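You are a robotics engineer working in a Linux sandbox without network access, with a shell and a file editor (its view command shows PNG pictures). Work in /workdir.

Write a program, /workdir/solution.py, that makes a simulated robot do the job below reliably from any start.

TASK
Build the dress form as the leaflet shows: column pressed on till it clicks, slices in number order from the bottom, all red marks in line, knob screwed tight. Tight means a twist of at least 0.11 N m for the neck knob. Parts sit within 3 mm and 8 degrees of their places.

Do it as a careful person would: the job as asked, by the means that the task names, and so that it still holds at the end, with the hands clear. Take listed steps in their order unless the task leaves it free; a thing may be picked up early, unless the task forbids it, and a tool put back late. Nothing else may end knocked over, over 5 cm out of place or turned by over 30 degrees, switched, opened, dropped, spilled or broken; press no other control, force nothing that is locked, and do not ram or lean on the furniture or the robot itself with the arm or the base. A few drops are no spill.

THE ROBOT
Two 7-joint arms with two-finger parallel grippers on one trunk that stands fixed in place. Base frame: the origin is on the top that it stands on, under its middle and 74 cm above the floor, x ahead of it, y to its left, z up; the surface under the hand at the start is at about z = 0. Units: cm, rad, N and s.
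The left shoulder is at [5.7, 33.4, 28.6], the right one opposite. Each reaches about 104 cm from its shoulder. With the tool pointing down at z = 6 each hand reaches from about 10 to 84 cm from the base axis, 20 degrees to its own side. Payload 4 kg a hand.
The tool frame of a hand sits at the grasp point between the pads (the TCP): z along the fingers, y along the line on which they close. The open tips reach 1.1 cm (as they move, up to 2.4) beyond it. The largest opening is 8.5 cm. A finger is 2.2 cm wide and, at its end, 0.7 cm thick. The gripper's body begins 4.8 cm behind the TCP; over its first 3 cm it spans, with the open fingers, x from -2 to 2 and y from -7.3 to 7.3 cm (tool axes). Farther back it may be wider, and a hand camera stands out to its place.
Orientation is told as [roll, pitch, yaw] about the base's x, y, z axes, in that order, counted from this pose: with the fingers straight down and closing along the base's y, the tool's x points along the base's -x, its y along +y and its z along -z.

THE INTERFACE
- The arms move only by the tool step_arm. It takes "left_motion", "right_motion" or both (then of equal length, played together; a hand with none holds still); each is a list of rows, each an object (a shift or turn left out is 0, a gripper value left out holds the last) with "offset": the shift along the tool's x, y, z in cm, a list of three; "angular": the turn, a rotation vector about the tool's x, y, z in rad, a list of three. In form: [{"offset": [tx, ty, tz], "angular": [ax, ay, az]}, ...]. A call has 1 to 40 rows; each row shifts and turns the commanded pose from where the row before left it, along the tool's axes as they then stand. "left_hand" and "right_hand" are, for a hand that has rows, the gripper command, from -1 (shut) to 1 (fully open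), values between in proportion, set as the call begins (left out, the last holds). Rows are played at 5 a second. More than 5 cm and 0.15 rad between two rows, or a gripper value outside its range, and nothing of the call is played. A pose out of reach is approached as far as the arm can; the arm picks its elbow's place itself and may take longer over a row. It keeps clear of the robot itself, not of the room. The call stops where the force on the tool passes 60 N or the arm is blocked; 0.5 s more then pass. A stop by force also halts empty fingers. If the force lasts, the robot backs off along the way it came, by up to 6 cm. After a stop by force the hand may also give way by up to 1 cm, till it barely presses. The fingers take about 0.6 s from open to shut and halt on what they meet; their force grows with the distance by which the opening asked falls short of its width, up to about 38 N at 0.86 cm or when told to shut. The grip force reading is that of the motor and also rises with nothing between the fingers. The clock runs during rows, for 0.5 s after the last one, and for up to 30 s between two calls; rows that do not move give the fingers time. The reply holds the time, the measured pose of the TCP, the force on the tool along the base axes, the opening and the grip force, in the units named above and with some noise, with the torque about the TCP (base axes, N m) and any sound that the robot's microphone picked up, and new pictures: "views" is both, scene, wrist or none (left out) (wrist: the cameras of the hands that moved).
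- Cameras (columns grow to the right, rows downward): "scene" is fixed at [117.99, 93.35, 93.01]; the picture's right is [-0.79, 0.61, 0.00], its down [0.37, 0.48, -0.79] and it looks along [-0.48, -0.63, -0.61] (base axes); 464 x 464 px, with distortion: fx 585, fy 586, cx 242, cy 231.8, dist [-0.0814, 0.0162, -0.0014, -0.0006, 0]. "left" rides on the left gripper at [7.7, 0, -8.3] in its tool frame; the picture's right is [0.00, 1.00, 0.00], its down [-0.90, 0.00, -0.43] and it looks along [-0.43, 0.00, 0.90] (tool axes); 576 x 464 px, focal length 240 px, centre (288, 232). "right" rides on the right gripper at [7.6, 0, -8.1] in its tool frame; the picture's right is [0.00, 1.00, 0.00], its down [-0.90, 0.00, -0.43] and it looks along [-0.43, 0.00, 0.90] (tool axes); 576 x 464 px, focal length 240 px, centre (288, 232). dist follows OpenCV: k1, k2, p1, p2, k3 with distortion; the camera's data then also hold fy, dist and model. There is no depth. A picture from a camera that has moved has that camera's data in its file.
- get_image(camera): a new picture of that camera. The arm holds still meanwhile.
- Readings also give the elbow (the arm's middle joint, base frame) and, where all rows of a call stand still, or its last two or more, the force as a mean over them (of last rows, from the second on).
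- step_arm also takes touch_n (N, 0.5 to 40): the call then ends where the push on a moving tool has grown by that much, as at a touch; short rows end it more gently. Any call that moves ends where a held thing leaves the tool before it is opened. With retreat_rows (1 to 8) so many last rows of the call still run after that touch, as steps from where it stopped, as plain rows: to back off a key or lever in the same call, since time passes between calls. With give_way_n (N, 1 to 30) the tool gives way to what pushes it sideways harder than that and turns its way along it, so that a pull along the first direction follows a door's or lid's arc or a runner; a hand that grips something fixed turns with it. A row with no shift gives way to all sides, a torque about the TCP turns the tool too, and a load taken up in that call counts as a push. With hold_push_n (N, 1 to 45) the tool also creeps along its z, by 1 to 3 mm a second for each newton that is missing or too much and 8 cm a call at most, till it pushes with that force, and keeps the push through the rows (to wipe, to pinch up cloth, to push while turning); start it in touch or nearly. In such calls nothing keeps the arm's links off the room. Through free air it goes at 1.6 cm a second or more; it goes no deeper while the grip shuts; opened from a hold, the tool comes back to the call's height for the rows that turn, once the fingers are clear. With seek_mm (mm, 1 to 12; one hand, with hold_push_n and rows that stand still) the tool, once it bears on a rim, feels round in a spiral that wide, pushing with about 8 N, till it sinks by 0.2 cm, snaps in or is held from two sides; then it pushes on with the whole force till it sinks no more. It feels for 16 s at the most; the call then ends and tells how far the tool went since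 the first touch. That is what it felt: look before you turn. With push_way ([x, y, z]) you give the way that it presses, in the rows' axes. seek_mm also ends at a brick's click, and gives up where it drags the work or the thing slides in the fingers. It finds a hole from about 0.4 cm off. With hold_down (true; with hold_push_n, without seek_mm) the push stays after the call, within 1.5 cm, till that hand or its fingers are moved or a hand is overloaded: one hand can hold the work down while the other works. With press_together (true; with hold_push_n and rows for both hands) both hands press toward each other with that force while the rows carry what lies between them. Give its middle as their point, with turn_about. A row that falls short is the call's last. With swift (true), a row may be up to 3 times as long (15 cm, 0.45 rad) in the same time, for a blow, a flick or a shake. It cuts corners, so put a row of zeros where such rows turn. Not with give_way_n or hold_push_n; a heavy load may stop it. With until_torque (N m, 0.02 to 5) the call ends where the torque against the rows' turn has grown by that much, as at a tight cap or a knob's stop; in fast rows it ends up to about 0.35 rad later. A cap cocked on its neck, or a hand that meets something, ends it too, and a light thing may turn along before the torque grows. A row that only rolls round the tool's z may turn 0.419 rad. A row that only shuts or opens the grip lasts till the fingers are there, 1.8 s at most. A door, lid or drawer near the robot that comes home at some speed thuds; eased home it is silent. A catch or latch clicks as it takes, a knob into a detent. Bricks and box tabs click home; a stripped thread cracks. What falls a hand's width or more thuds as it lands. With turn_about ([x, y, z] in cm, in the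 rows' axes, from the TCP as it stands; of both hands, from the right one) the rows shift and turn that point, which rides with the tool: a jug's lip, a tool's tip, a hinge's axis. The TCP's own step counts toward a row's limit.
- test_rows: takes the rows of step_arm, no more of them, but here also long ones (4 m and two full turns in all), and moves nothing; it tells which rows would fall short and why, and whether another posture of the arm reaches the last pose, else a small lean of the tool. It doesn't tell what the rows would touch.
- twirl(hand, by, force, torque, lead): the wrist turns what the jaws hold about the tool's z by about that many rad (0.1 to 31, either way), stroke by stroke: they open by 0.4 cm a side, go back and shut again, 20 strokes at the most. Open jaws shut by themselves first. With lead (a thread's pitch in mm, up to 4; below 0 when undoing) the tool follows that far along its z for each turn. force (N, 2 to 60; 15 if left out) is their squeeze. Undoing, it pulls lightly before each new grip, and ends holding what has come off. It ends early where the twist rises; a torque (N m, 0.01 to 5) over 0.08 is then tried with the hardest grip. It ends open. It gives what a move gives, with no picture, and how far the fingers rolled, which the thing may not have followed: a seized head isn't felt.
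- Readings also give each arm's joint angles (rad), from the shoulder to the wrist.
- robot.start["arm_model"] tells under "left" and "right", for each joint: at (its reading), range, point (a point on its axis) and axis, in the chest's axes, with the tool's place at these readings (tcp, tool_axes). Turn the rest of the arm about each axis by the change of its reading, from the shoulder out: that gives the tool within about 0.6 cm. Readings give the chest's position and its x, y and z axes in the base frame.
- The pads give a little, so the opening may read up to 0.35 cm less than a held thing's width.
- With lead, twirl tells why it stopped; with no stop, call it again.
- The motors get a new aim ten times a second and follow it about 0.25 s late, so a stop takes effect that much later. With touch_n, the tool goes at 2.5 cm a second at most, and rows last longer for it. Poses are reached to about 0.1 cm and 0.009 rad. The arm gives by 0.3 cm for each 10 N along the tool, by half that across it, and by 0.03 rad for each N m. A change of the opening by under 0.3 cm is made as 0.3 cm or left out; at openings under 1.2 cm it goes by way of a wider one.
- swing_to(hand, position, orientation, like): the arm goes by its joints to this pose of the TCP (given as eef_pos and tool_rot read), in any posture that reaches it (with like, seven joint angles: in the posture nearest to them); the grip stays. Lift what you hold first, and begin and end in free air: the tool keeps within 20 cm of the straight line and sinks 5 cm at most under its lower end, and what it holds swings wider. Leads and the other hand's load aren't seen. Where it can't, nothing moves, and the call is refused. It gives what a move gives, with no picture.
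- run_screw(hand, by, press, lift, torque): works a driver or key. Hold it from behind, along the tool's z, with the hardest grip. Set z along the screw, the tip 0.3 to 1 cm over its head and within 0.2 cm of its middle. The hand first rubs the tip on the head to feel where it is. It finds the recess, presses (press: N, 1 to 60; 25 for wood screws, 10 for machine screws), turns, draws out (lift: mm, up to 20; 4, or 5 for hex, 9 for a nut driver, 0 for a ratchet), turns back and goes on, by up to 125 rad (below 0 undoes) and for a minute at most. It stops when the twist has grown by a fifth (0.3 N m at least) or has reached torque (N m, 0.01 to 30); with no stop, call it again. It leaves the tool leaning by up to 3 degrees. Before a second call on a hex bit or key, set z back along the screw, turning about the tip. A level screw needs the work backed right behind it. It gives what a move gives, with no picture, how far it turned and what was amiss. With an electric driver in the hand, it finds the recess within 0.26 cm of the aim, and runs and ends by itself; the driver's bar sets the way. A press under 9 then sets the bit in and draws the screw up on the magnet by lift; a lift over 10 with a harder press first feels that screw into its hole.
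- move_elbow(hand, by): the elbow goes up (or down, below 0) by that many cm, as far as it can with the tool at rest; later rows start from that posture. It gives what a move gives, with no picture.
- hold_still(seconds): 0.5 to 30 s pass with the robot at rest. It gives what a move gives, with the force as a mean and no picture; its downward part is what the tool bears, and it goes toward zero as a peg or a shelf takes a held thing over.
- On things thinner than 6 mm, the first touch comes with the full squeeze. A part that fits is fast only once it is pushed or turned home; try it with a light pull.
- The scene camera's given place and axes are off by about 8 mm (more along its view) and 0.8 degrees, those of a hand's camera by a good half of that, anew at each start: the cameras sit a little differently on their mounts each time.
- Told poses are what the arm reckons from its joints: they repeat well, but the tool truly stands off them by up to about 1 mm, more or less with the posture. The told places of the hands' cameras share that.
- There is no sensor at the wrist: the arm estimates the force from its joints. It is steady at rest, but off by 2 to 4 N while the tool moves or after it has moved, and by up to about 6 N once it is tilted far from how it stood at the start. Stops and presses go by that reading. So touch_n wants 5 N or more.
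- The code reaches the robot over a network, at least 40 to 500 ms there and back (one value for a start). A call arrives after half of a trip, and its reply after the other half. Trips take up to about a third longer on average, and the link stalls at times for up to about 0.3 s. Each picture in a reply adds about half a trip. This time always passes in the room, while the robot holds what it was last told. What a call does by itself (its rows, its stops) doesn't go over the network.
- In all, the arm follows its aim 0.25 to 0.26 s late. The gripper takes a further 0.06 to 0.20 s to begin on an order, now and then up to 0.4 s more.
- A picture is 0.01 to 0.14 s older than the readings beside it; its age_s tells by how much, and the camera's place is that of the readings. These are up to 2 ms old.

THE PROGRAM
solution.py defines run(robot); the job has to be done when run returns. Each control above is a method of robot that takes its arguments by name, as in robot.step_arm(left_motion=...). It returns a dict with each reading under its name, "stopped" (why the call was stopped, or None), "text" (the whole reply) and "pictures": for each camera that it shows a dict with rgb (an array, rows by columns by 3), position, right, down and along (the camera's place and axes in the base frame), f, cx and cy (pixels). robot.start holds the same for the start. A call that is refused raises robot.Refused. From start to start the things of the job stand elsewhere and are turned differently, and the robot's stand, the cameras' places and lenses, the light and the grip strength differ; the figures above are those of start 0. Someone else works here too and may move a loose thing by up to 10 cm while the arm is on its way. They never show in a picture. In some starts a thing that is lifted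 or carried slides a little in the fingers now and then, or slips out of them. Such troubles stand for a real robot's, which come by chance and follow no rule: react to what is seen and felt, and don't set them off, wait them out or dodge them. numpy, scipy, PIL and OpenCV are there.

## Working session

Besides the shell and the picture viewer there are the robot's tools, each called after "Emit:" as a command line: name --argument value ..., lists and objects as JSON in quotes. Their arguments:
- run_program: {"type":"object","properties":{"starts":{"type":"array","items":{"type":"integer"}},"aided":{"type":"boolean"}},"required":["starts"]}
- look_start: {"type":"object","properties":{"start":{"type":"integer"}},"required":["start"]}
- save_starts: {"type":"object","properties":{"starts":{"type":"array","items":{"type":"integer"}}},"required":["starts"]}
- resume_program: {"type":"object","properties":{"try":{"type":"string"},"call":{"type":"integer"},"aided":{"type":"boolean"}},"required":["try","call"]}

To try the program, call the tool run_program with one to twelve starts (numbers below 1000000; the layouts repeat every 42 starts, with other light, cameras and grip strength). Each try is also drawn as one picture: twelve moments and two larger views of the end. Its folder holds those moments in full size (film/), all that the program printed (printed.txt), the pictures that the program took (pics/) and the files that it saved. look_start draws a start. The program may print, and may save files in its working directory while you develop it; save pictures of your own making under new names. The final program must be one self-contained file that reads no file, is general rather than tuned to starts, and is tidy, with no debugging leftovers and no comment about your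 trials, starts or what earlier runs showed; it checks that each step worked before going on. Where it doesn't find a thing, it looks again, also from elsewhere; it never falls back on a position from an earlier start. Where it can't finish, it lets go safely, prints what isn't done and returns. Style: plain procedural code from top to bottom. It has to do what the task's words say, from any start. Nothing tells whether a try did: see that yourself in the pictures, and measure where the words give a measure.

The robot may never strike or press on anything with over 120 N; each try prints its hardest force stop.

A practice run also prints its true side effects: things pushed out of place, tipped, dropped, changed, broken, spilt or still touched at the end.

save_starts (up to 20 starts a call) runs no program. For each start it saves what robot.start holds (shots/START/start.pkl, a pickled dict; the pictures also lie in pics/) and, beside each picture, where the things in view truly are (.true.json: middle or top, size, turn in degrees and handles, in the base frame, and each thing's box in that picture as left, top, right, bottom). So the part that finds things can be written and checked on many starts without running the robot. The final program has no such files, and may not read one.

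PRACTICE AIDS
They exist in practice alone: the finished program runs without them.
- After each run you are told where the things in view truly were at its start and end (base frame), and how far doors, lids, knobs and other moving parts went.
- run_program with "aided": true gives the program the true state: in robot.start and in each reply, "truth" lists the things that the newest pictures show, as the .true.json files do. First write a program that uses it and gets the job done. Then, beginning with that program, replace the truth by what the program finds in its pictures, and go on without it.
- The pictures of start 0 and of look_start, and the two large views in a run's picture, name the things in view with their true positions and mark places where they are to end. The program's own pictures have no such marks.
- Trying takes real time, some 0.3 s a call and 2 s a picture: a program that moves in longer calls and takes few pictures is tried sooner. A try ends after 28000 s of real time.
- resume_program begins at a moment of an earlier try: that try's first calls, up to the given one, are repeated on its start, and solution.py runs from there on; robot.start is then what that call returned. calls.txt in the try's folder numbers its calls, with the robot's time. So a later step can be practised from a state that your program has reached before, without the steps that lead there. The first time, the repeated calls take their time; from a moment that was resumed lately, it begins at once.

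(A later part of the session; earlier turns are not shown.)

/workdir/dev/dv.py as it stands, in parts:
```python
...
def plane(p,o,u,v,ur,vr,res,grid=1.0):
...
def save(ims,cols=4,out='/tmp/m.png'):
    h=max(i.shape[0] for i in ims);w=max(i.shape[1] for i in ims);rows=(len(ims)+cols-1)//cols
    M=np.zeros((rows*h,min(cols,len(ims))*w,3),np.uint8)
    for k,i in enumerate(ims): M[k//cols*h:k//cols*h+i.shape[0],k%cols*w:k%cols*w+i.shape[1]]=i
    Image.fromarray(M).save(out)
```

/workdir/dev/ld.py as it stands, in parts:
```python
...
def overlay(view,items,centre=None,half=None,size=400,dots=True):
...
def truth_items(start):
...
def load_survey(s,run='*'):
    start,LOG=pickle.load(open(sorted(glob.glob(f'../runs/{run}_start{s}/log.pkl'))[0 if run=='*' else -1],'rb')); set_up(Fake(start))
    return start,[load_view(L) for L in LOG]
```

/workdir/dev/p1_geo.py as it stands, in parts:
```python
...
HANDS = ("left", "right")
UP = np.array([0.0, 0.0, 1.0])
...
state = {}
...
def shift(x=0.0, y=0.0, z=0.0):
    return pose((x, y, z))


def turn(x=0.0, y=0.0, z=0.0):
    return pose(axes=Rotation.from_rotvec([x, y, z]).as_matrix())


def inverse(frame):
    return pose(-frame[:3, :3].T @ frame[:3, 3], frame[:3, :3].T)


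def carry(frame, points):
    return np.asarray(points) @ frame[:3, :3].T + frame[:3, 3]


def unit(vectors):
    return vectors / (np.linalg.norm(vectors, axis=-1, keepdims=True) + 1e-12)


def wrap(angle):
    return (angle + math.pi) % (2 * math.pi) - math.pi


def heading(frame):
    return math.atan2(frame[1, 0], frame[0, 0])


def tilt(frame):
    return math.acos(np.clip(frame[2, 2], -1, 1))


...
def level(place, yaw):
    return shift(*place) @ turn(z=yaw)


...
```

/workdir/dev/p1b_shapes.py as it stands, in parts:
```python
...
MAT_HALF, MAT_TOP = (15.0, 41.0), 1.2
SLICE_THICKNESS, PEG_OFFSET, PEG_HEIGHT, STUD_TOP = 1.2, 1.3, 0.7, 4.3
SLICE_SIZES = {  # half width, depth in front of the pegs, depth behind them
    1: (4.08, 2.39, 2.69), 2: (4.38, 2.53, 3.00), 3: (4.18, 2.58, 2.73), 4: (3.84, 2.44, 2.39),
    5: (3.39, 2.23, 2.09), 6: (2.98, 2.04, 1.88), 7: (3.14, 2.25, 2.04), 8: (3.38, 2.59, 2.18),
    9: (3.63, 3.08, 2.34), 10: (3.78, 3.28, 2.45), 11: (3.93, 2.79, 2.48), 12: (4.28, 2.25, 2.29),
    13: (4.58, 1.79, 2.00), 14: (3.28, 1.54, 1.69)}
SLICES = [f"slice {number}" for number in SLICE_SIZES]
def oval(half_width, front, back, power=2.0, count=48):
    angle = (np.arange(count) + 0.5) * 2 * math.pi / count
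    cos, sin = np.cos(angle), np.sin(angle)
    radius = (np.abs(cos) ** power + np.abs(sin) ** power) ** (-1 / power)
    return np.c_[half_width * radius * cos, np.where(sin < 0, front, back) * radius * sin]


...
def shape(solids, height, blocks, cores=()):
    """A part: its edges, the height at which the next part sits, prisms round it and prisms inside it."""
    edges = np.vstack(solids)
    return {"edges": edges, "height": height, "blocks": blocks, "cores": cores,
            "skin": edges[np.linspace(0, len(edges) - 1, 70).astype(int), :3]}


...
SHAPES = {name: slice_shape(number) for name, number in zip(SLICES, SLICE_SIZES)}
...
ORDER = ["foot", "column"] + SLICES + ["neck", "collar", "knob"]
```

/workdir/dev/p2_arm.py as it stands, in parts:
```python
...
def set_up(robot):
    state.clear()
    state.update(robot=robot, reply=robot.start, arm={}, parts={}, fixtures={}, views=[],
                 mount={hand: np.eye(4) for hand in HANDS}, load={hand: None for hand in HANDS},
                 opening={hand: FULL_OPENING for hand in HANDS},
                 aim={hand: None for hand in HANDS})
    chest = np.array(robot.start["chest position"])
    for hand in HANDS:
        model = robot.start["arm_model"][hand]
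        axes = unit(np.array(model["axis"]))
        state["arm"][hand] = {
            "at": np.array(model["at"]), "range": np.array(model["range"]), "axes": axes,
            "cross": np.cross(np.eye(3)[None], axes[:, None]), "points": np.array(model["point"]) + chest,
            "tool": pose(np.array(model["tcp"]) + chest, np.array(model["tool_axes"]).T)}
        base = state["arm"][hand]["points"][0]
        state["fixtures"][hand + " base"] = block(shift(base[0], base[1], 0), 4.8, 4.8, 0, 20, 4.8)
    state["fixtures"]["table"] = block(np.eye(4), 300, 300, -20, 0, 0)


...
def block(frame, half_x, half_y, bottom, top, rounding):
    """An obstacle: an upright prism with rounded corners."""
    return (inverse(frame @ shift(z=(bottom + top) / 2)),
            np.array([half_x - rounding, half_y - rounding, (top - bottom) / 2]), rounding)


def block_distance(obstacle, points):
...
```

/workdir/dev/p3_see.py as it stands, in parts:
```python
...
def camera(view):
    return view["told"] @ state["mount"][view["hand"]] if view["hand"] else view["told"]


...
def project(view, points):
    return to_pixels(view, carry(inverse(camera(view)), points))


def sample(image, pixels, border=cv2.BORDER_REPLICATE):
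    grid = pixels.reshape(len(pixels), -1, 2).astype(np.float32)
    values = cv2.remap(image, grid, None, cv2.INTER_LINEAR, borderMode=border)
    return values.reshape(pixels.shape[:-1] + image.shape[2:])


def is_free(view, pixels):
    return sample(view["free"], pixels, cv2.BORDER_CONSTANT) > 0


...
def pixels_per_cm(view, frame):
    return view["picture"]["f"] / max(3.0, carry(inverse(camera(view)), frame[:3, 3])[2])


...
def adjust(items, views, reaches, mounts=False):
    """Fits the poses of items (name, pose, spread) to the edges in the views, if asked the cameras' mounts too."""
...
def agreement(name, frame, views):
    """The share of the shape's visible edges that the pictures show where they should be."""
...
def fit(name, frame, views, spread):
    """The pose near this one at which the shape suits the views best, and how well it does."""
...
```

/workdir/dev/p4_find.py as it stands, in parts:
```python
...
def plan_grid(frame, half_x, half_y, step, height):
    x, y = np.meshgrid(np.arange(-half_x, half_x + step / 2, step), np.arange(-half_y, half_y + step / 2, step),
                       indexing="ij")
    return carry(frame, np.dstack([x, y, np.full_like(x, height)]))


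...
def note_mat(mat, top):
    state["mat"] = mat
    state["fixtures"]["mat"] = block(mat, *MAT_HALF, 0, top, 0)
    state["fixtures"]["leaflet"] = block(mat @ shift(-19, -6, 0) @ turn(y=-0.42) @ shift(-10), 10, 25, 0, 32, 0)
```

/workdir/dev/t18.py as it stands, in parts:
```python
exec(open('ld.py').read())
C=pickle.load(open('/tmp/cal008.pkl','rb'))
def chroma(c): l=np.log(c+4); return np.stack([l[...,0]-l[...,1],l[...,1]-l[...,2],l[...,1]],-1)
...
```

```bash
cd /workdir/dev; cat > p5_parts.py <<'EOF'


# ---------------------------------------------------------------- finding the parts

def tones(rgb):
    """Colours as log ratios: red to green, green to blue, and the log of green."""
    red, green, blue = np.moveaxis(np.log(rgb + 4), -1, 0)
    return np.stack([red - green, green - blue, green], axis=-1)


def tones_at(view, points):
    """The tones at these points of the room, counted from the mat's; none for points that aren't shown."""
    pixels = project(view, points)
    return tones(sample(view["rgb"], pixels)[is_free(view, pixels)]) - state["tone"][view["hand"]]


def note_mat_tones(views):
    state["tone"] = {hand: np.zeros(3) for hand in HANDS}
    grid = plan_grid(state["mat"], MAT_HALF[0] - 1, MAT_HALF[1] - 1, 1.0, MAT_TOP).reshape(-1, 3)
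    for hand in {view["hand"] for view in views}:
        seen = np.vstack([tones_at(view, grid) for view in views if view["hand"] == hand])
        state["tone"][hand] = np.median(seen[seen[:, 0] <= np.percentile(seen[:, 0], 75)], axis=0)


def on_plane(view, pixels, height):
    """Where the rays through these pixels of a hand's camera meet a level plane."""
    picture, eye = view["picture"], camera(view)
    rays = np.c_[(pixels + 0.5 - (picture["cx"], picture["cy"])) / picture["f"], np.ones(len(pixels))] @ eye[:3, :3].T
    return eye[:3, 3] + rays * ((height - eye[2, 3]) / np.minimum(rays[:, 2], -0.05))[:, None]


def beyond_mat(place):
    """How far a place lies outside the mat's nearest edge (below 0: inside), and the way out there."""
    local = carry(inverse(state["mat"]), place)[:2]
    beyond = np.abs(local) - MAT_HALF
    k = np.argmax(beyond)
    return beyond[k], state["mat"][:3, k] * np.sign(local[k])


def patches(view):
    """Compact patches that stand out in the view: their middle, length, width, heading and tone."""
    if "patches" in view:
        return view["patches"]
    image = cv2.GaussianBlur(tones(view["rgb"]) - state["tone"][view["hand"]], (0, 0), 0.8).astype(np.float32)
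    layers = ((image[..., 0], np.arange(0.15, 0.66, 0.04)), (image[..., 0] + image[..., 1], np.arange(0.2, 1.3, 0.05)),
              (image[..., 0] + image[..., 2], np.arange(-0.5, 1.4, 0.07)))
    view["patches"] = []
    for layer, levels in layers:
        for threshold in levels:
            for outline in cv2.findContours(np.uint8(layer > threshold), cv2.RETR_LIST, cv2.CHAIN_APPROX_NONE)[0]:
                if 18 < len(outline) < 800 and cv2.contourArea(outline) > len(outline) ** 2 / 24:
                    view["patches"] += describe_patch(view, outline[:, 0].astype(float))
    return view["patches"]


def describe_patch(view, outline):
    rim = on_plane(view, outline, 2.0)
    sums = cv2.moments(rim[:, :2].astype(np.float32))
    if not 2 < sums["m00"] < 110:
        return []
    middle = np.array([sums["m10"] / sums["m00"], sums["m01"] / sums["m00"], 2.0])
    spreads, axes = np.linalg.eigh(np.array([[sums["mu20"], sums["mu11"]], [sums["mu11"], sums["mu02"]]]) / sums["m00"])
    width, length = 4 * np.sqrt(np.abs(spreads))
    inner = tones_at(view, middle + 0.65 * (rim[::2] - middle))
    if (sums["m00"] < 0.66 * width * length or len(inner) < 0.4 * len(rim) or beyond_mat(middle)[0] > 25
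            or steepness(view, middle) < 0.55):
        return []
    return [{"middle": middle, "length": length, "width": width, "heading": math.atan2(axes[1, 1], axes[0, 1]),
             "tone": np.median(inner, axis=0)}]


def steepness(view, place):
    return unit(camera(view)[:3, 3] - place)[2]
EOF
cat > t19.py <<'EOF'
exec(open('ld.py').read())
C=pickle.load(open('/tmp/cal008.pkl','rb'))
for s in map(int,sys.argv[1:]):
    start,V=load_survey(s,'008'); state['mount'],mat,foot,fr=C[s]; note_mat(mat,1.2); T=truth_items(start)
    H=[v for v in V if v['hand']]; note_mat_tones(H); t=time.time()
    P=[p for v in H for p in patches(v)]; print(s,len(P),time.time()-t)
    M=np.array([p['middle'] for p in P]); left=np.ones(len(P),bool)
    while left.any():
        D=np.linalg.norm(M[:,None]-M[left][None],axis=2); k=np.flatnonzero(left)[np.argmax((D[left]<.7).sum(1))]
        g=left&(np.linalg.norm(M-M[k],axis=1)<1.0); left&=~g
        G=[p for p,x in zip(P,g) if x]
        near=[n for n in T if np.linalg.norm(T[n][0][:2,3]-M[k,:2])<1.5]
        if len(G)>=3 and not (near and near[0] in SLICES and len(G)>60): print(len(G),M[k,:2].round(1),round(beyond_mat(M[k])[0],1),np.median([[p['length'],p['width']] for p in G],0).round(1),np.median([p['tone'] for p in G],0).round(2),near)
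EOF
python3 t19.py 1 16
```

```text
1 3221 2.04075026512146
407 [36.1 -3.5] -4.0 [2.8 2.7] [0.65 0.81 0.12] []
139 [30.3 24.4] -10.4 [6.5 4.3] [ 0.61  0.05 -0.46] []
81 [49.7 10.2] -6.7 [9.4 9.2] [ 0.36 -0.15 -0.36] ['foot']
58 [51.3 13. ] -3.6 [3.5 0.9] [ 0.85 -0.13 -0.55] []
56 [15.2 27.5] -4.3 [2.7 2.3] [ 0.62  0.04 -0.31] []
50 [51.4  6.9] -7.8 [4.4 1.8] [ 0.35 -0.15  0.07] []
45 [45.6 24.7] 0.7 [7.4 5. ] [0.75 0.3  0.12] ['slice 9']
60 [23.1 -7.4] 7.9 [7.2 4.4] [ 0.6   0.22 -0.19] []
42 [34.1 13.2] -14.4 [7.7 3.7] [0.75 0.26 0.09] []
41 [51.7 -3.2] -14.7 [5.9 5.2] [0.72 0.24 0.26] ['slice 11']
41 [70.2 -6.9] -4.3 [8.6 5.5] [0.71 0.25 0.33] ['slice 3']
38 [67.6 -7.4] -6.4 [6.8 3.5] [0.66 0.16 0.33] []
37 [29.3  4.8] -5.1 [6.8 4.4] [0.71 0.26 0.2 ] ['slice 13']
35 [33.3  9.8] -11.5 [4.9 1.2] [ 0.74  0.27 -0.08] []
28 [13.7 14.8] -1.2 [7.7 4.8] [0.54 0.22 0.41] ['slice 4']
27 [47.4 13. ] -6.3 [4.2 1.5] [ 0.36 -0.14 -0.19] []
22 [48.7 -9.5] -8.7 [4.3 1.5] [0.51 0.14 0.69] []
22 [ 78.6 -10.1] -0.6 [7.1 4.5] [0.73 0.27 0.31] ['slice 5']
21 [32.  22.7] -10.3 [4.4 1.9] [ 0.07 -0.02 -0.59] []
17 [ 36.5 -21.9] 8.7 [7.1 2.1] [ 0.56  0.1  -0.22] []
16 [ 67.3 -26.1] -2.9 [6.8 4.7] [0.52 0.14 0.67] ['slice 8']
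16 [ 37.8 -23.3] 8.8 [6.2 2.2] [ 0.57  0.12 -0.26] []
15 [24.2 -9.6] 8.7 [6.8 3.1] [ 0.63  0.23 -0.34] []
14 [17.5 38. ] 1.5 [5.4 4. ] [0.55 0.2  0.38] ['slice 6']
14 [43.2 25.2] -0.7 [5.9 2.9] [0.73 0.25 0.1 ] []
14 [ 80.3 -18.6] 1.0 [2.8 2.4] [0.56 0.23 0.63] ['neck']
11 [22.8 -8.5] 8.9 [3.1 2.1] [ 0.57 -0.02 -0.68] []
10 [26.8 43.6] 0.8 [5.7 4.5] [0.74 0.29 0.12] ['slice 7']
10 [ 60.2 -12. ] -15.0 [3.7 1.9] [0.48 0.11 0.72] ['slice 14']
11 [16.7  2.2] 5.7 [5.9 1.7] [ 0.48  0.12 -0.28] []
9 [ 39.3 -22.2] 6.9 [2.3 1.7] [ 0.59  0.15 -0.38] []
9 [22.5 -6.2] 7.5 [3.3 1.3] [ 0.58  0.04 -0.74] []
8 [36.5 33. ] 0.1 [6.6 3. ] [0.54 0.21 0.5 ] ['slice 12']
8 [46.7 24.5] 1.3 [5.8 4.4] [0.76 0.3  0.05] ['slice 9']
11 [68.4 -6. ] -4.9 [8.2 2.7] [0.68 0.2  0.39] []
8 [ 40.3 -20.5] 5.0 [2.7 1.2] [ 0.37 -0.12 -0.64] []
8 [24.5 -8.3] 7.6 [6.7 4.2] [ 0.6   0.21 -0.25] []
8 [29.1 25.3] -10.5 [4.4 2.2] [ 0.03 -0.01 -0.43] []
9 [43.4 -5.1] -8.1 [4.4 1.9] [0.52 0.16 0.64] []
8 [37.2 31.1] -0.8 [6.7 3.9] [0.52 0.14 0.6 ] []
6 [50.2  8. ] -7.9 [5.4 3.8] [ 0.34 -0.15  0.39] []
5 [-16.9  28.6] 19.2 [6.2 3.6] [0.55 0.13 0.3 ] []
5 [41.3 25.9] -1.5 [3.2 1.5] [ 0.05  0.01 -0.44] []
5 [31.2  3. ] -5.2 [3.6 2.6] [ 0.73  0.31 -0.27] []
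6 [30.6 26.9] -8.3 [2.4 1.6] [ 0.62  0.02 -0.25] []
4 [ 45.7 -15.1] -2.6 [3.7 3.2] [0.57 0.26 0.45] []
4 [34.9 -2.3] -4.1 [2.8 1.8] [ 0.03  0.01 -0.53] []
4 [ 17.  -16.4] 18.6 [2.8 1.2] [0.5  0.04 0.13] []
4 [ 12.9 -17.2] 22.1 [2.4 1.4] [0.42 0.01 0.26] []
4 [ 21.9 -15.6] 14.6 [3.8 1.7] [0.47 0.05 0.28] []
4 [38.2 29.1] -1.4 [3.6 2. ] [0.55 0.24 0.08] []
5 [31.8 24.8] -9.0 [3.7 2.1] [ 0.6   0.04 -0.28] []
3 [33.5 33.4] -1.7 [4.6 0.9] [ 0.05  0.01 -0.35] []
3 [18.   2.2] 4.8 [2.9 1.6] [ 0.5   0.12 -0.41] []
3 [52.5 23.7] 4.9 [7.7 4.2] [0.52 0.1  0.64] []
3 [ 23.5 -24.4] 19.6 [10.6  1.9] [ 0.43 -0.    0.34] []
3 [ 21.5 -25.1] 21.5 [2.2 1.3] [ 0.5  -0.02  0.21] []
3 [ 26.4 -23.5] 17.0 [7.7 1.9] [ 0.43 -0.02  0.31] []
3 [71.8 -5. ] -1.8 [3.2 1.6] [0.75 0.32 0.26] []
3 [6.3 0.5] 14.2 [3.3 2. ] [ 0.39 -0.08 -0.65] []
3 [ 34.1 -41.1] 24.0 [2.4 1.3] [0.45 0.01 0.19] []
3 [ 35.  -39.6] 22.3 [2.3 1.3] [ 0.55 -0.02  0.03] []
3 [ 30.6 -27.8] 17.0 [7.  2.1] [ 0.43 -0.    0.25] []
3 [43.7 23.3] -1.6 [4.  0.9] [ 0.79  0.35 -0.18] []
4 [ 59.6 -15. ] -12.5 [2.3 1.5] [0.5  0.12 0.69] []
3 [57.7 18.5] 4.9 [7.5 4.3] [0.52 0.1  0.68] []
3 [ 27.6 -14.2] 9.6 [12.1  7.5] [ 0.38 -0.05  0.63] []
16 4221 2.195211172103882
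486 [37.8  6.8] -3.7 [2.9 2.8] [0.65 0.9  0.06] []
132 [47.5 -2.4] -13.4 [5.2 2.7] [0.7  0.27 0.27] []
127 [54.9 -7.3] -9.1 [6.5 3.9] [ 0.6   0.05 -0.34] []
103 [51.6  7.1] -12.5 [9.2 8.9] [ 0.35 -0.14 -0.24] ['foot']
101 [26.8 12.7] 7.2 [7.3 5.6] [ 0.58  0.22 -0.31] []
86 [54.7  6.9] -9.4 [3.8 0.9] [ 0.85 -0.12 -0.5 ] []
84 [49.7 18.1] -14.3 [4.6 2.3] [0.72 0.25 0.24] []
80 [ 61.6 -12.6] -2.5 [5.5 3.6] [0.69 0.25 0.22] []
69 [55.9 -6.9] -8.1 [4.2 3.1] [ 0.61  0.05 -0.25] []
44 [64.4  4.3] 0.4 [8.6 3.8] [0.54 0.23 0.45] ['slice 12']
35 [ 63.6 -13.3] -0.5 [8.8 5.7] [0.72 0.29 0.28] ['slice 3']
32 [28.6 11.5] 5.5 [6.7 4.5] [ 0.6   0.22 -0.29] []
31 [51.6  3.5] -12.4 [4.3 1.7] [ 0.33 -0.16 -0.08] []
34 [48.5  8.9] -14.4 [3.7 1.6] [ 0.35 -0.14  0.01] []
27 [28.2 10.1] 5.8 [7.8 4.1] [ 0.59  0.21 -0.29] []
27 [28.2 14.5] 5.8 [8.3 3.9] [ 0.59  0.21 -0.34] []
26 [36.1 38.6] -2.1 [2.7 1.8] [ 0.61  0.06 -0.36] []
24 [54.4 -5. ] -9.6 [5.1 2.5] [ 0.07  0.   -0.51] []
22 [ 48.9 -31.1] -3.0 [6.8 4.7] [0.53 0.2  0.63] ['slice 8']
21 [ 52.  -16.3] -12.0 [3.5 1. ] [0.64 0.14 0.07] []
21 [ 62.1 -10.5] -1.9 [3.2 1.3] [ 0.75  0.33 -0.1 ] []
17 [15.6  6.7] 18.4 [2.5 1.8] [ 0.51 -0.01 -0.58] []
16 [44.3 47.5] -0.3 [5.9 3.9] [0.53 0.22 0.61] ['slice 6']
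16 [27.2 -8.4] 6.9 [6.1 2. ] [ 0.56  0.13 -0.38] []
17 [ 63.9 -36.3] 2.2 [3.4 2.4] [0.54 0.24 0.61] ['neck']
14 [52.7 10.8] -11.3 [3.6 1.3] [ 0.34 -0.14 -0.11] []
13 [37.4 37.3] -3.4 [3.2 2.5] [ 0.06 -0.   -0.31] []
11 [ 27.3 -10.5] 6.7 [7.2 1.6] [ 0.55  0.12 -0.42] []
11 [19.8 65.4] 17.6 [7.  1.8] [-0.17 -0.34 -0.56] []
10 [ 63.9 -11.6] -0.2 [7.  2.6] [0.71 0.29 0.34] []
8 [51.9  5.5] -12.2 [2.3 1.7] [ 0.31 -0.17  0.82] []
7 [18.5 48.8] 15.5 [3.2 1.5] [ 0.78 -0.11  0.07] []
6 [ 41.  -14.9] -7.0 [4.  1.5] [0.5  0.12 0.66] []
6 [30.9 -8.2] 3.1 [2.6 1.2] [ 0.39 -0.13 -0.68] []
6 [ 9.3 -6.6] 24.7 [2.6 1.6] [0.45 0.04 0.02] []
5 [48.1  6.6] -14.1 [4.8 1.8] [ 0.35 -0.14 -0.04] []
6 [55.8 -8.6] -8.3 [2.9 1.4] [ 0.04 -0.03 -0.36] []
4 [64.3  5.4] 0.2 [7.6 4.2] [0.53 0.22 0.43] ['slice 12']
4 [28.9 47. ] 5.1 [3.3 1.2] [-0.12 -0.3  -0.52] []
4 [ 41.  -17.2] -6.9 [6.3 2. ] [0.52 0.18 0.58] []
4 [ 64.6 -29.9] 0.5 [3.8 2.3] [0.49 0.12 0.65] ['slice 14']
3 [21.2 -7.3] 12.8 [4.6 1.3] [0.46 0.04 0.12] []
3 [78.8  8.3] 14.7 [7.7 7. ] [0.44 0.1  0.8 ] []
3 [ 61.9 -27.7] -2.2 [3.8 1.2] [ 0.06  0.02 -0.29] []
3 [51.7  8.9] -12.4 [2.1 1.4] [ 0.35 -0.12  0.63] []
3 [ 19.6 -11.2] 14.5 [5.8 1.8] [ 0.41 -0.02  0.2 ] []
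3 [45.9 -6.7] -11.8 [4.  1.7] [0.69 0.27 0.36] []
3 [ 62.1 -29.5] -2.0 [2.4 2.1] [0.49 0.13 0.72] []
3 [21.   3.5] 13.0 [4.1 1.7] [0.45 0.03 0.11] []
3 [19.  -6.7] 15.1 [6.8 1.9] [ 0.42 -0.    0.13] []
3 [17.4  4. ] 16.7 [2.2 1.7] [0.46 0.02 0.07] []
3 [60.8 19.8] -3.2 [2.6 1.8] [0.75 0.27 0.15] []
3 [29.7 25.2] 4.3 [2.5 1.8] [0.52 0.18 0.21] []
4 [53.5  9.2] -10.6 [5.8 3.2] [ 0.34 -0.14  0.08] []
3 [56.2 -5.3] -7.8 [3.6 1.9] [ 0.6   0.03 -0.19] []
3 [ 66.2 -13.2] 2.1 [2.6 1.6] [0.74 0.33 0.18] []
3 [ 60.7 -13.6] -3.4 [2.9 2.1] [0.67 0.23 0.29] []
```

```bash
cd /workdir/dev; cat >> p1b_shapes.py <<'EOF'

LOOKS = {  # tone (see tones), then the least and greatest length and width of a patch that shows the part
    "foot": ((0.35, -0.15, -0.3), (8.0, 12.0, 7.5, 11.0)), "column": ((0.61, 0.05, -0.35), (3.4, 7.5, 2.6, 5.0)),
    "orange": ((0.71, 0.26, 0.22), (5.2, 10.8, 3.0, 7.2)), "pale": ((0.52, 0.19, 0.55), (5.0, 10.5, 2.7, 7.2)),
    "neck": ((0.55, 0.22, 0.5), (2.0, 4.2, 1.6, 3.3)), "collar": ((0.65, 0.85, 0.1), (2.2, 3.6, 1.8, 3.4)),
    "knob": ((0.61, 0.05, -0.35), (2.1, 3.9, 1.6, 3.2))}
KIND = {name: name for name in ORDER} | {name: ("orange", "pale")[k % 2] for k, name in enumerate(SLICES)}
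DIGITS = """
...+##+... ...+##+... ..+####+.. ..+####+.. .....+##.. .########. ...+###... +########. ..+####+.. ..+###+...
..##++##.. ..####+... .###+###+. .#######+. ....+###.. .###+++++. ..###+##.. .########. .###++##+. .+##+###..
.+#+..+#+. .#++##+... .##...+##. .##...###. ....#+##.. .##....... .+#+...+.. ......+#+. .##...+##. .##...+#+.
.##....##. .+..##+... ......+##. ......+##. ...##.##.. .##....... .##....... ......##.. .##...+##. +##....##.
.##....##. ....##+... ......###. ......##+. ..+#..##.. .##+####+. .##..++... .....##+.. .+#+..##+. +##....##.
.##....##+ ....##+... .....###.. ...+###+.. ..#+..##.. .########. .##+####+. ....+##... ..+####+.. .##+..+##.
.##....##+ ....##+... ....###... ....####.. .##...##+. .++...+##+ .##+..+##. ....##+... .+##++##+. .+#######.
.##...+##+ ....##+... ...###.... ......+##. +#+...##+. .......##+ .##....##+ ...+##.... +##....##. ...++..##.
.##...+##+ ....##+... ..##+..... .+.....##. ########## .......##+ .##....##+ ...##+.... +##....##. .......##.
.+#+..###. ....##+... .##+...... +##...+##. ++++++##++ +##...+##. .+#+...##. ...##..... +##....##. .+#...##+.
..######.. .+++###++. +########. .#######+. ......##.. .#######+. ..##++##+. ..+##..... .###++###. .+######..
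...+##+... .########. +########. ..+####+.. ......+#.. ..+###+... ...+###+.. ..+##..... ..+####+.. ..+###+...
"""


def label(number):
    """A slice's printed number: a grid of points on its top and the ink at each."""
    rows = [line.split() for line in DIGITS.strip().splitlines()]
    ink = np.pad([[".+#".index(dot) for digit in str(number) for dot in row[int(digit)]] for row in rows], ((2, 2), (1, 1)))
    scale = 1.0 if number < 10 else 0.7
    x, y = np.meshgrid(*((np.arange(count) - (count - 1) / 2) * scale for count in ink.shape[::-1]))
    points = np.dstack([0.12 * x - (1.9 if number == 14 else 0), -0.1275 * y, np.full_like(x, SLICE_THICKNESS)])
    return points, ink.astype(np.float32)


LABELS = {name: label(number) for name, number in zip(SLICES, SLICE_SIZES)}
RED_MARKS = {name: np.linspace((0, 0.15 - size[1], 1.2), (0, 0.45 - size[1], 1.2), 3)
             for name, size in zip(SLICES, SLICE_SIZES.values())}
RED_MARKS["foot"] = np.linspace((0, -2.0, 1.53), (0, -4.2, 1.15), 8)
RED_MARKS["column"] = np.linspace((0, -1.05, 4.5), (0, -1.75, 4.5), 4)
EOF
cat >> p5_parts.py <<'EOF'


def tone_miss(kind, tone):
    return np.linalg.norm((tone - LOOKS[kind][0]) * (1, 1, 0.2))


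def clues(kind, views):
    """Places where patches suit this kind of part, the best supported first: (middle, heading)."""
    shortest, longest, thinnest, widest = LOOKS[kind][1]
    found = [patch for view in views for patch in patches(view)
             if shortest < patch["length"] < longest and thinnest < patch["width"] < widest
             and tone_miss(kind, patch["tone"]) < (0.4 if kind == "collar" else 0.15)
             and block_distance(state["fixtures"]["leaflet"], patch["middle"]) > 0]
    result = []
    while found:
        middles = np.array([patch["middle"] for patch in found])
        gaps = np.linalg.norm(middles[:, None] - middles, axis=2)
        area = np.array([patch["length"] * patch["width"] for patch in found])
        near = gaps[np.argmax((gaps < 0.6) @ area ** 2)]
        spin = np.mean([np.exp(2j * patch["heading"]) for patch, gap in zip(found, near) if gap < 0.6])
        result.append((middles[near < 0.6].mean(axis=0), np.angle(spin) / 2))
        found = [patch for patch, gap in zip(found, near) if gap > 1.0]
    return result


def best_views(place, views, count=3):
    """The views that show this place best."""
    ring = place + np.c_[oval(2, 2, 2, count=8), np.zeros(8)]
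    worth = [is_free(view, project(view, ring)).mean() ** 3 * steepness(view, place) ** 2
             / np.linalg.norm(camera(view)[:3, 3] - place) for view in views]
    return [views[k] for k in np.argsort(worth)[::-1][:count] if worth[k] > 0.25 * max(worth)]


def label_match(name, frame, views):
    """How well the top of a slice shows its number, up to 1."""
    points, ink = LABELS[name]
    matches, weights = [0.0], [1e-6]
    for view in views:
        pixels, sharpness = project(view, carry(frame, points)), pixels_per_cm(view, frame)
        if is_free(view, pixels).mean() > 0.9:
            blur = 0.95 / (sharpness * (points[0, 1, 0] - points[0, 0, 0]))
            seen = sample(view["rgb"], pixels)[..., 0]
            matches.append(np.corrcoef(-seen.ravel(), cv2.GaussianBlur(ink, (0, 0), blur).ravel())[0, 1])
            weights.append(sharpness ** 2)
    return np.average(np.nan_to_num(matches), weights=weights)


def red_match(name, frame, views):
    """How clearly the red mark shows where it should, up to 1."""
    contrasts = [0.0]
    for view in views:
        on, left, right = (tones_at(view, carry(frame, RED_MARKS[name] + (x, 0, 0))) for x in (0, -0.55, 0.55))
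        if min(len(on), len(left), len(right)) > 0:
            contrasts.append((on.mean(axis=0) - (left.mean(axis=0) + right.mean(axis=0)) / 2) @ (1, -0.5, 0))
    return float(np.clip(np.mean(contrasts[1:] or contrasts) / 0.2, 0, 1))


def likeness(name, frame, views):
    """How well a part at this pose explains the views by its edges, tone, number and red mark, up to 1."""
    skin = SHAPES[name]["skin"]
    inner = carry(frame, skin.mean(axis=0) + 0.65 * (skin - skin.mean(axis=0)))
    seen = np.vstack([tones_at(view, inner) for view in views])
    if len(seen) < 10:
        return 0.0
    miss = tone_miss(KIND[name], np.median(seen, axis=0)) * (0.35 if name == "collar" else 1)
    score = agreement(name, frame, views)
    if name in LABELS:
        score = 0.45 * score + 0.45 * label_match(name, frame, views) + 0.1 * red_match(name, frame, views)
    elif name in RED_MARKS and tilt(frame) < 0.6:
        score = 0.8 * score + 0.2 * red_match(name, frame, views)
    return score - float(np.clip(3 * (miss - 0.08), 0, 0.5))


FLAT, LOOSE = (0.35, 0.35, 0.03, 0.006, 0.006, 0.12), (0.35, 0.35, 0.3, 0.11, 0.11, 0.12)


def resting_poses(name, middle, yaw):
    """The ways in which this part may lie at a place: (pose, spread)."""
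    beyond, outward = beyond_mat(middle)
    floors = [MAT_TOP] * int(beyond < 1.0) + [0.0] * int(beyond > 0.5)
    place, poses = middle[:2], []
    if name in LABELS:
        poses = [(level((*place, floor), yaw), FLAT) for floor in floors]
        if -1.0 < beyond < 4.5:
            poses += [(shift(*place, 1.5 - drop) @ turn(*np.cross(UP, outward) * slope) @ turn(z=yaw) @ shift(z=-0.6), LOOSE)
                      for slope, drop in ((0.3, 0.0), (0.5, 0.1))]
        return poses
    poses = [(level((*place, floor), yaw), FLAT) for floor in floors]
    if name == "collar":
        poses.append((level((*place, 2.15), 0), (0.35, 0.35, 0.2, 0.01, 0.01, 0.01)))
    if name in ("column", "neck", "knob"):
        radius, slope = {"column": (1.72, 0.1), "neck": (1.2, 0.0), "knob": (1.25, 0.0)}[name]
        poses += [(level((*place, floor + radius), yaw + by) @ turn(y=math.pi / 2 - slope)
                   @ shift(z=-0.52 * SHAPES[name]["height"]), (0.3, 0.35, 0.35, 0.2, 0.1, 0.01))
                  for floor in floors for by in np.arange(4 if name == "neck" else 8) * math.pi / 4]
    return poses


def spun(name, frame, views):
    """The fit of the foot or the column after finding how it is turned about its own axis."""
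    frame = max((frame @ turn(z=by) for by in np.arange(0, 2 * math.pi, 0.09)), key=lambda one: likeness(name, one, views))
    return fit(name, frame, views, (0.05, 0.05, 0.03, 0.01, 0.01, 0.06))[0]


def readings(names, frame, first, views):
    """Each slice of these names fitted, either way round, where the first one was: {name: (score, pose)}."""
    def centre(name):
        _, front, back = SLICE_SIZES[SLICES.index(name) + 1]
        return shift(y=(back - front) / 2)

    spread, result = np.array(FLAT if tilt(frame) < 0.03 else LOOSE) / 2, {}
    for name in names:
        starts = [frame @ centre(first) @ turn(z=by) @ inverse(centre(name)) for by in (0, math.pi)]
        poses = [adjust([(name, start, spread)], views, (0.3, 0.15, 0.08))[0] for start in starts]
        result[name] = max(((likeness(name, one, views), one) for one in poses), key=lambda pair: pair[0])
    return result


def explain(names, middle, yaw, views):
    """The best pose at a clue for each of these like parts: {name: (score, pose)}."""
    views = best_views(middle, views)
    if not views:
        return {}
    fits = [fit(name, start, views, spread) + (name,) for name in names for start, spread in resting_poses(name, middle, yaw)]
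    frame, _, name = max(fits, key=lambda one: one[1] - 0.03 * (tilt(one[0]) > 0.03))
    if name in LABELS:
        return readings(names, frame, name, views)
    if name in RED_MARKS:
        frame = spun(name, frame, views)
    return {name: (likeness(name, frame, views), frame)}


def taken(place, skip=()):
    """Whether a known part is at this place."""
    return any(block_distance(block(part["pose"], *size), np.r_[place[:2], part["pose"][2, 3] + 0.6]) < 0.2
               for name, part in state["parts"].items() if name not in skip and part["pose"] is not None
               for size in SHAPES[name]["blocks"])


def search(kind, views):
    """Notes the parts of this kind that the views show at places where no part is known."""
    names = [name for name in ORDER if KIND[name] == kind and not state["parts"][name]["built"]]
    for middle, yaw in clues(kind, views)[:8 + 4 * len(names)]:
        if taken(middle):
            continue
        options = explain(names, middle, yaw, views)
        for name in sorted(options, key=lambda name: -options[name][0])[:1]:
            score, frame = options[name]
            part = state["parts"][name]
            if DEBUG: print("   ", kind, middle[:2].round(1), {n: round(float(o[0]), 2) for n, o in options.items()})
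            if score > 0.35 and (part["pose"] is None or score > part["score"]):
                part.update(pose=frame, score=score)
DEBUG=0
EOF
sed -i 's/arm={}, parts={}, fixtures={}/arm={}, fixtures={}/; s/^                 mount={hand: np.eye(4)/                 parts={name: {"pose": None, "score": 0.0, "built": False} for name in ORDER},\n&/' p2_arm.py
cat > t20.py <<'EOF'
exec(open('ld.py').read())
C=pickle.load(open('/tmp/cal008.pkl','rb'))
DEBUG=int(os.environ.get('D',0)); ims=[]
for s in map(int,sys.argv[1:]):
    start,V=load_survey(s,'008'); state['mount'],mat,foot,fr=C[s]; note_mat(mat,1.2); T=truth_items(start)
    H=[v for v in V if v['hand']]; note_mat_tones(H); t=time.time()
    for kind in ('foot','orange','pale','column','collar','knob','neck'): search(kind,H)
    o=[]
    for n in ORDER:
        p=state['parts'][n]
        if p['pose'] is None: o.append(n+' NONE'); continue
        if n in T and n!='neck':
            e=np.linalg.norm(p['pose'][:2,3]-T[n][0][:2,3]); a=abs(wrap(heading(p['pose'])-heading(T[n][0]))); dt=math.degrees(tilt(p['pose']))-T[n][1]
            if e>(0.2 if T[n][1]==0 else .7) or a>.08 or abs(dt)>3 or p['score']<.6: o.append('%s e%.2f a%.2f dt%.0f/%d s%.2f'%(n,e,a,dt,T[n][1],p['score']))
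        else:
            o.append('%s z%.2f t%.0f s%.2f'%(n,p['pose'][2,3],math.degrees(tilt(p['pose'])),p['score']))
            ims.append(overlay(best_views(p['pose'][:3,3],H)[0],[(n,p['pose'])],size=160))
    print(s,round(time.time()-t),' | '.join(o))
save(ims,12)
EOF
D=1 python3 t20.py 1
```

```text
    foot [49.5 10.1] {'foot': 0.83}
    orange [52.6 -4.3] {'slice 1': 0.22, 'slice 3': 0.41, 'slice 5': 0.14, 'slice 7': -0.03, 'slice 9': 0.41, 'slice 11': 0.84, 'slice 13': 0.39}
    orange [32.7 12.6] {'slice 1': 0.92, 'slice 3': 0.58, 'slice 5': 0.35, 'slice 7': 0.37, 'slice 9': 0.33, 'slice 11': 0.24, 'slice 13': -0.05}
    orange [28.2  5.9] {'slice 1': 0.09, 'slice 3': 0.21, 'slice 5': 0.34, 'slice 7': 0.17, 'slice 9': 0.13, 'slice 11': 0.33, 'slice 13': 0.87}
    orange [70. -7.] {'slice 1': 0.5, 'slice 3': 0.87, 'slice 5': 0.35, 'slice 7': 0.28, 'slice 9': 0.38, 'slice 11': 0.45, 'slice 13': 0.17}
    orange [45.5 24.6] {'slice 1': 0.37, 'slice 3': 0.25, 'slice 5': 0.43, 'slice 7': 0.21, 'slice 9': 0.8, 'slice 11': 0.38, 'slice 13': 0.09}
    orange [ 78.5 -10. ] {'slice 1': 0.41, 'slice 3': 0.46, 'slice 5': 0.9, 'slice 7': 0.46, 'slice 9': 0.23, 'slice 11': 0.29, 'slice 13': 0.29}
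    orange [26.8 43.6] {'slice 1': 0.44, 'slice 3': 0.5, 'slice 5': 0.6, 'slice 7': 0.84, 'slice 9': 0.34, 'slice 11': 0.11, 'slice 13': 0.28}
    orange [14.2 14.5] {'slice 1': -0.04, 'slice 3': -0.02, 'slice 5': -0.1, 'slice 7': -0.13, 'slice 9': 0.2, 'slice 11': 0.15, 'slice 13': -0.05}
    pale [41.4 -6.2] {'slice 2': 0.18, 'slice 4': 0.18, 'slice 6': 0.12, 'slice 8': 0.12, 'slice 10': 0.79, 'slice 12': 0.12, 'slice 14': 0.11}
    pale [ 46.9 -12.9] {'slice 2': 0.9, 'slice 4': 0.33, 'slice 6': 0.24, 'slice 8': 0.34, 'slice 10': 0.34, 'slice 12': 0.21, 'slice 14': 0.15}
    pale [ 59.6 -13.3] {'slice 2': 0.17, 'slice 4': 0.18, 'slice 6': 0.21, 'slice 8': 0.21, 'slice 10': 0.16, 'slice 12': 0.17, 'slice 14': 0.85}
    pale [13.9 15.1] {'slice 2': 0.29, 'slice 4': 0.93, 'slice 6': 0.35, 'slice 8': 0.41, 'slice 10': 0.37, 'slice 12': 0.35, 'slice 14': 0.19}
    pale [ 67.2 -26.1] {'slice 2': 0.34, 'slice 4': 0.51, 'slice 6': 0.44, 'slice 8': 0.88, 'slice 10': 0.24, 'slice 12': 0.31, 'slice 14': 0.28}
    pale [36.8 32.8] {'slice 2': 0.11, 'slice 4': 0.5, 'slice 6': 0.32, 'slice 8': 0.39, 'slice 10': 0.34, 'slice 12': 0.84, 'slice 14': 0.24}
    pale [17.4 38.1] {'slice 2': 0.28, 'slice 4': 0.37, 'slice 6': 0.79, 'slice 8': 0.36, 'slice 10': 0.26, 'slice 12': 0.32, 'slice 14': 0.37}
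    pale [58.5 18.8] {'slice 2': 0.09, 'slice 4': -0.05, 'slice 6': -0.07, 'slice 8': -0.07, 'slice 10': 0.03, 'slice 12': 0.02, 'slice 14': 0.03}
    pale [52.4 23.6] {'slice 2': 0.02, 'slice 4': 0.16, 'slice 6': 0.06, 'slice 8': 0.12, 'slice 10': 0.08, 'slice 12': 0.09, 'slice 14': 0.04}
    pale [63.8 25.1] {'slice 2': 0.03, 'slice 4': 0.04, 'slice 6': -0.02, 'slice 8': 0.03, 'slice 10': 0.07, 'slice 12': 0.04, 'slice 14': 0.1}
    pale [-16.9  28.6] {'slice 2': 0.03, 'slice 4': 0.03, 'slice 6': -0.02, 'slice 8': -0.1, 'slice 10': 0.12, 'slice 12': -0.01, 'slice 14': 0.0}
    pale [38.3 39. ] {'slice 2': 0.03, 'slice 4': 0.02, 'slice 6': -0.0, 'slice 8': 0.03, 'slice 10': 0.31, 'slice 12': 0.15, 'slice 14': 0.07}
    pale [57.5 28.2] {'slice 2': 0.06, 'slice 4': 0.1, 'slice 6': 0.08, 'slice 8': 0.07, 'slice 10': 0.06, 'slice 12': 0.1, 'slice 14': -0.02}
    pale [53.7 24. ] {'slice 2': 0.01, 'slice 4': 0.02, 'slice 6': -0.05, 'slice 8': 0.01, 'slice 10': 0.11, 'slice 12': 0.12, 'slice 14': -0.04}
    pale [67.3  8.3] {'slice 2': 0.1, 'slice 4': 0.06, 'slice 6': 0.03, 'slice 8': 0.04, 'slice 10': 0.1, 'slice 12': 0.12, 'slice 14': -0.01}
    pale [72.3  4. ] {'slice 2': 0.01, 'slice 4': -0.01, 'slice 6': 0.06, 'slice 8': -0.0, 'slice 10': 0.0, 'slice 12': 0.03, 'slice 14': 0.09}
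    pale [43.1 34. ] {'slice 2': 0.15, 'slice 4': 0.06, 'slice 6': 0.0, 'slice 8': -0.0, 'slice 10': 0.15, 'slice 12': 0.03, 'slice 14': 0.03}
    pale [8.8 8.7] {'slice 2': -0.03, 'slice 4': -0.08, 'slice 6': -0.13, 'slice 8': -0.09, 'slice 10': -0.1, 'slice 12': -0.03, 'slice 14': -0.09}
    pale [ 90.4 -13.5] {'slice 2': 0.06, 'slice 4': -0.02, 'slice 6': 0.06, 'slice 8': 0.04, 'slice 10': -0.03, 'slice 12': -0.03, 'slice 14': 0.04}
    pale [62.7 13.1] {'slice 2': -0.02, 'slice 4': 0.02, 'slice 6': -0.03, 'slice 8': 0.02, 'slice 10': 0.03, 'slice 12': 0.08, 'slice 14': -0.05}
    pale [ 5.5 15.9] {'slice 2': -0.07, 'slice 4': -0.06, 'slice 6': -0.2, 'slice 8': -0.16, 'slice 10': 0.01, 'slice 12': -0.03, 'slice 14': -0.16}
    pale [ 62.1 -62.6] {'slice 2': 0.15, 'slice 4': 0.06, 'slice 6': 0.03, 'slice 8': -0.06, 'slice 10': -0.04, 'slice 12': 0.03, 'slice 14': 0.24}
    pale [54.1 30. ] {'slice 2': 0.03, 'slice 4': 0.12, 'slice 6': 0.17, 'slice 8': 0.1, 'slice 10': 0.07, 'slice 12': -0.02, 'slice 14': 0.1}
    pale [47.6 28.7] {'slice 2': -0.02, 'slice 4': -0.01, 'slice 6': 0.02, 'slice 8': 0.01, 'slice 10': 0.03, 'slice 12': 0.05, 'slice 14': 0.07}
    pale [ 2.9 47.4] {'slice 2': -0.04, 'slice 4': -0.02, 'slice 6': 0.08, 'slice 8': -0.01, 'slice 10': 0.01, 'slice 12': -0.0, 'slice 14': 0.03}
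    pale [46.6 28.5] {'slice 2': -0.01, 'slice 4': -0.01, 'slice 6': 0.02, 'slice 8': 0.0, 'slice 10': 0.02, 'slice 12': 0.05, 'slice 14': 0.07}
    pale [62.3 16.1] {'slice 2': 0.0, 'slice 4': 0.01, 'slice 6': 0.06, 'slice 8': -0.0, 'slice 10': 0.08, 'slice 12': -0.01, 'slice 14': 0.08}
    column [30.3 24.5] {'column': 0.78}
    column [15.  27.6] {'column': -0.18}
    collar [35.8 -3.7] {'collar': 0.71}
    knob [15.1 27.5] {'knob': 0.96}
    knob [18.   2.2] {'knob': 0.18}
    neck [ 80.3 -18.5] {'neck': 0.59}
    neck [50.4 25.2] {'neck': 0.27}
    neck [72.4 25.8] {'neck': 0.2}
    neck [74.9  8.7] {'neck': 0.16}
    neck [16.6 45.4] {'neck': -0.15}
1 24 column z2.59 t84 s0.78 | neck z1.44 t101 s0.59 | collar z2.09 t0 s0.71 | knob z1.21 t0 s0.96
```

```bash
cd /workdir/dev; python3 - <<'EOF'
s=open('p5_parts.py').read()
s=s.replace('''        if taken(middle):
            continue
''','''        if all(state["parts"][name]["score"] > 0.62 for name in names):
            break
        if taken(middle):
            continue
''')
open('p5_parts.py','w').write(s)
EOF
export OMP_NUM_THREADS=1 OPENBLAS_NUM_THREADS=1; python3 t20.py 1 2 4 5 9 12 13 15 16 18
```

```text
1 13 column z2.59 t84 s0.78 | neck z1.44 t101 s0.59 | collar z2.09 t0 s0.71 | knob z1.21 t0 s0.96
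2 13 column z2.51 t101 s0.47 | slice 8 e0.26 a0.01 dt0/0 s0.91 | slice 14 e0.26 a0.00 dt0/0 s0.91 | neck z1.20 t0 s0.85 | collar z1.99 t0 s0.79 | knob z1.19 t0 s0.95
4 12 column z2.61 t84 s0.73 | neck z1.08 t87 s0.62 | collar z2.17 t0 s0.76 | knob z1.22 t0 s0.95
5 10 column z1.22 t1 s0.76 | neck z1.21 t0 s0.72 | collar z2.03 t0 s0.74 | knob z1.35 t98 s0.90
9 10 column z2.53 t84 s0.45 | slice 5 e0.20 a0.01 dt0/0 s0.73 | neck z1.26 t88 s0.55 | collar z2.06 t0 s0.60 | knob z-0.01 t0 s0.95
12 12 column z2.35 t97 s0.60 | neck z1.19 t0 s0.88 | collar z2.11 t0 s0.76 | knob z1.20 t0 s0.86
13 11 column z2.67 t82 s0.71 | neck z1.21 t0 s0.87 | collar z1.21 t0 s0.61 | knob z0.00 t0 s0.88
15 11 column z2.62 t82 s0.58 | slice 2 e0.20 a0.01 dt0/0 s0.81 | neck z0.98 t89 s0.67 | collar z2.17 t0 s0.59 | knob z-0.03 t0 s0.95
16 16 column z2.63 t84 s0.46 | slice 5 e0.20 a0.01 dt0/0 s0.81 | slice 6 e0.22 a0.00 dt0/0 s0.76 | slice 8 e0.24 a0.02 dt0/0 s0.83 | slice 11 e0.10 a0.00 dt0/0 s0.59 | slice 12 NONE | neck z0.87 t92 s0.66 | collar z1.20 t0 s0.54 | knob z1.21 t0 s0.68
18 12 column z2.68 t83 s0.78 | slice 7 e0.38 a3.14 dt1/26 s0.67 | slice 9 NONE | slice 14 e0.21 a0.00 dt0/0 s0.68 | neck z1.19 t0 s0.86 | collar z2.16 t0 s0.81 | knob z-0.01 t0 s0.84
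```

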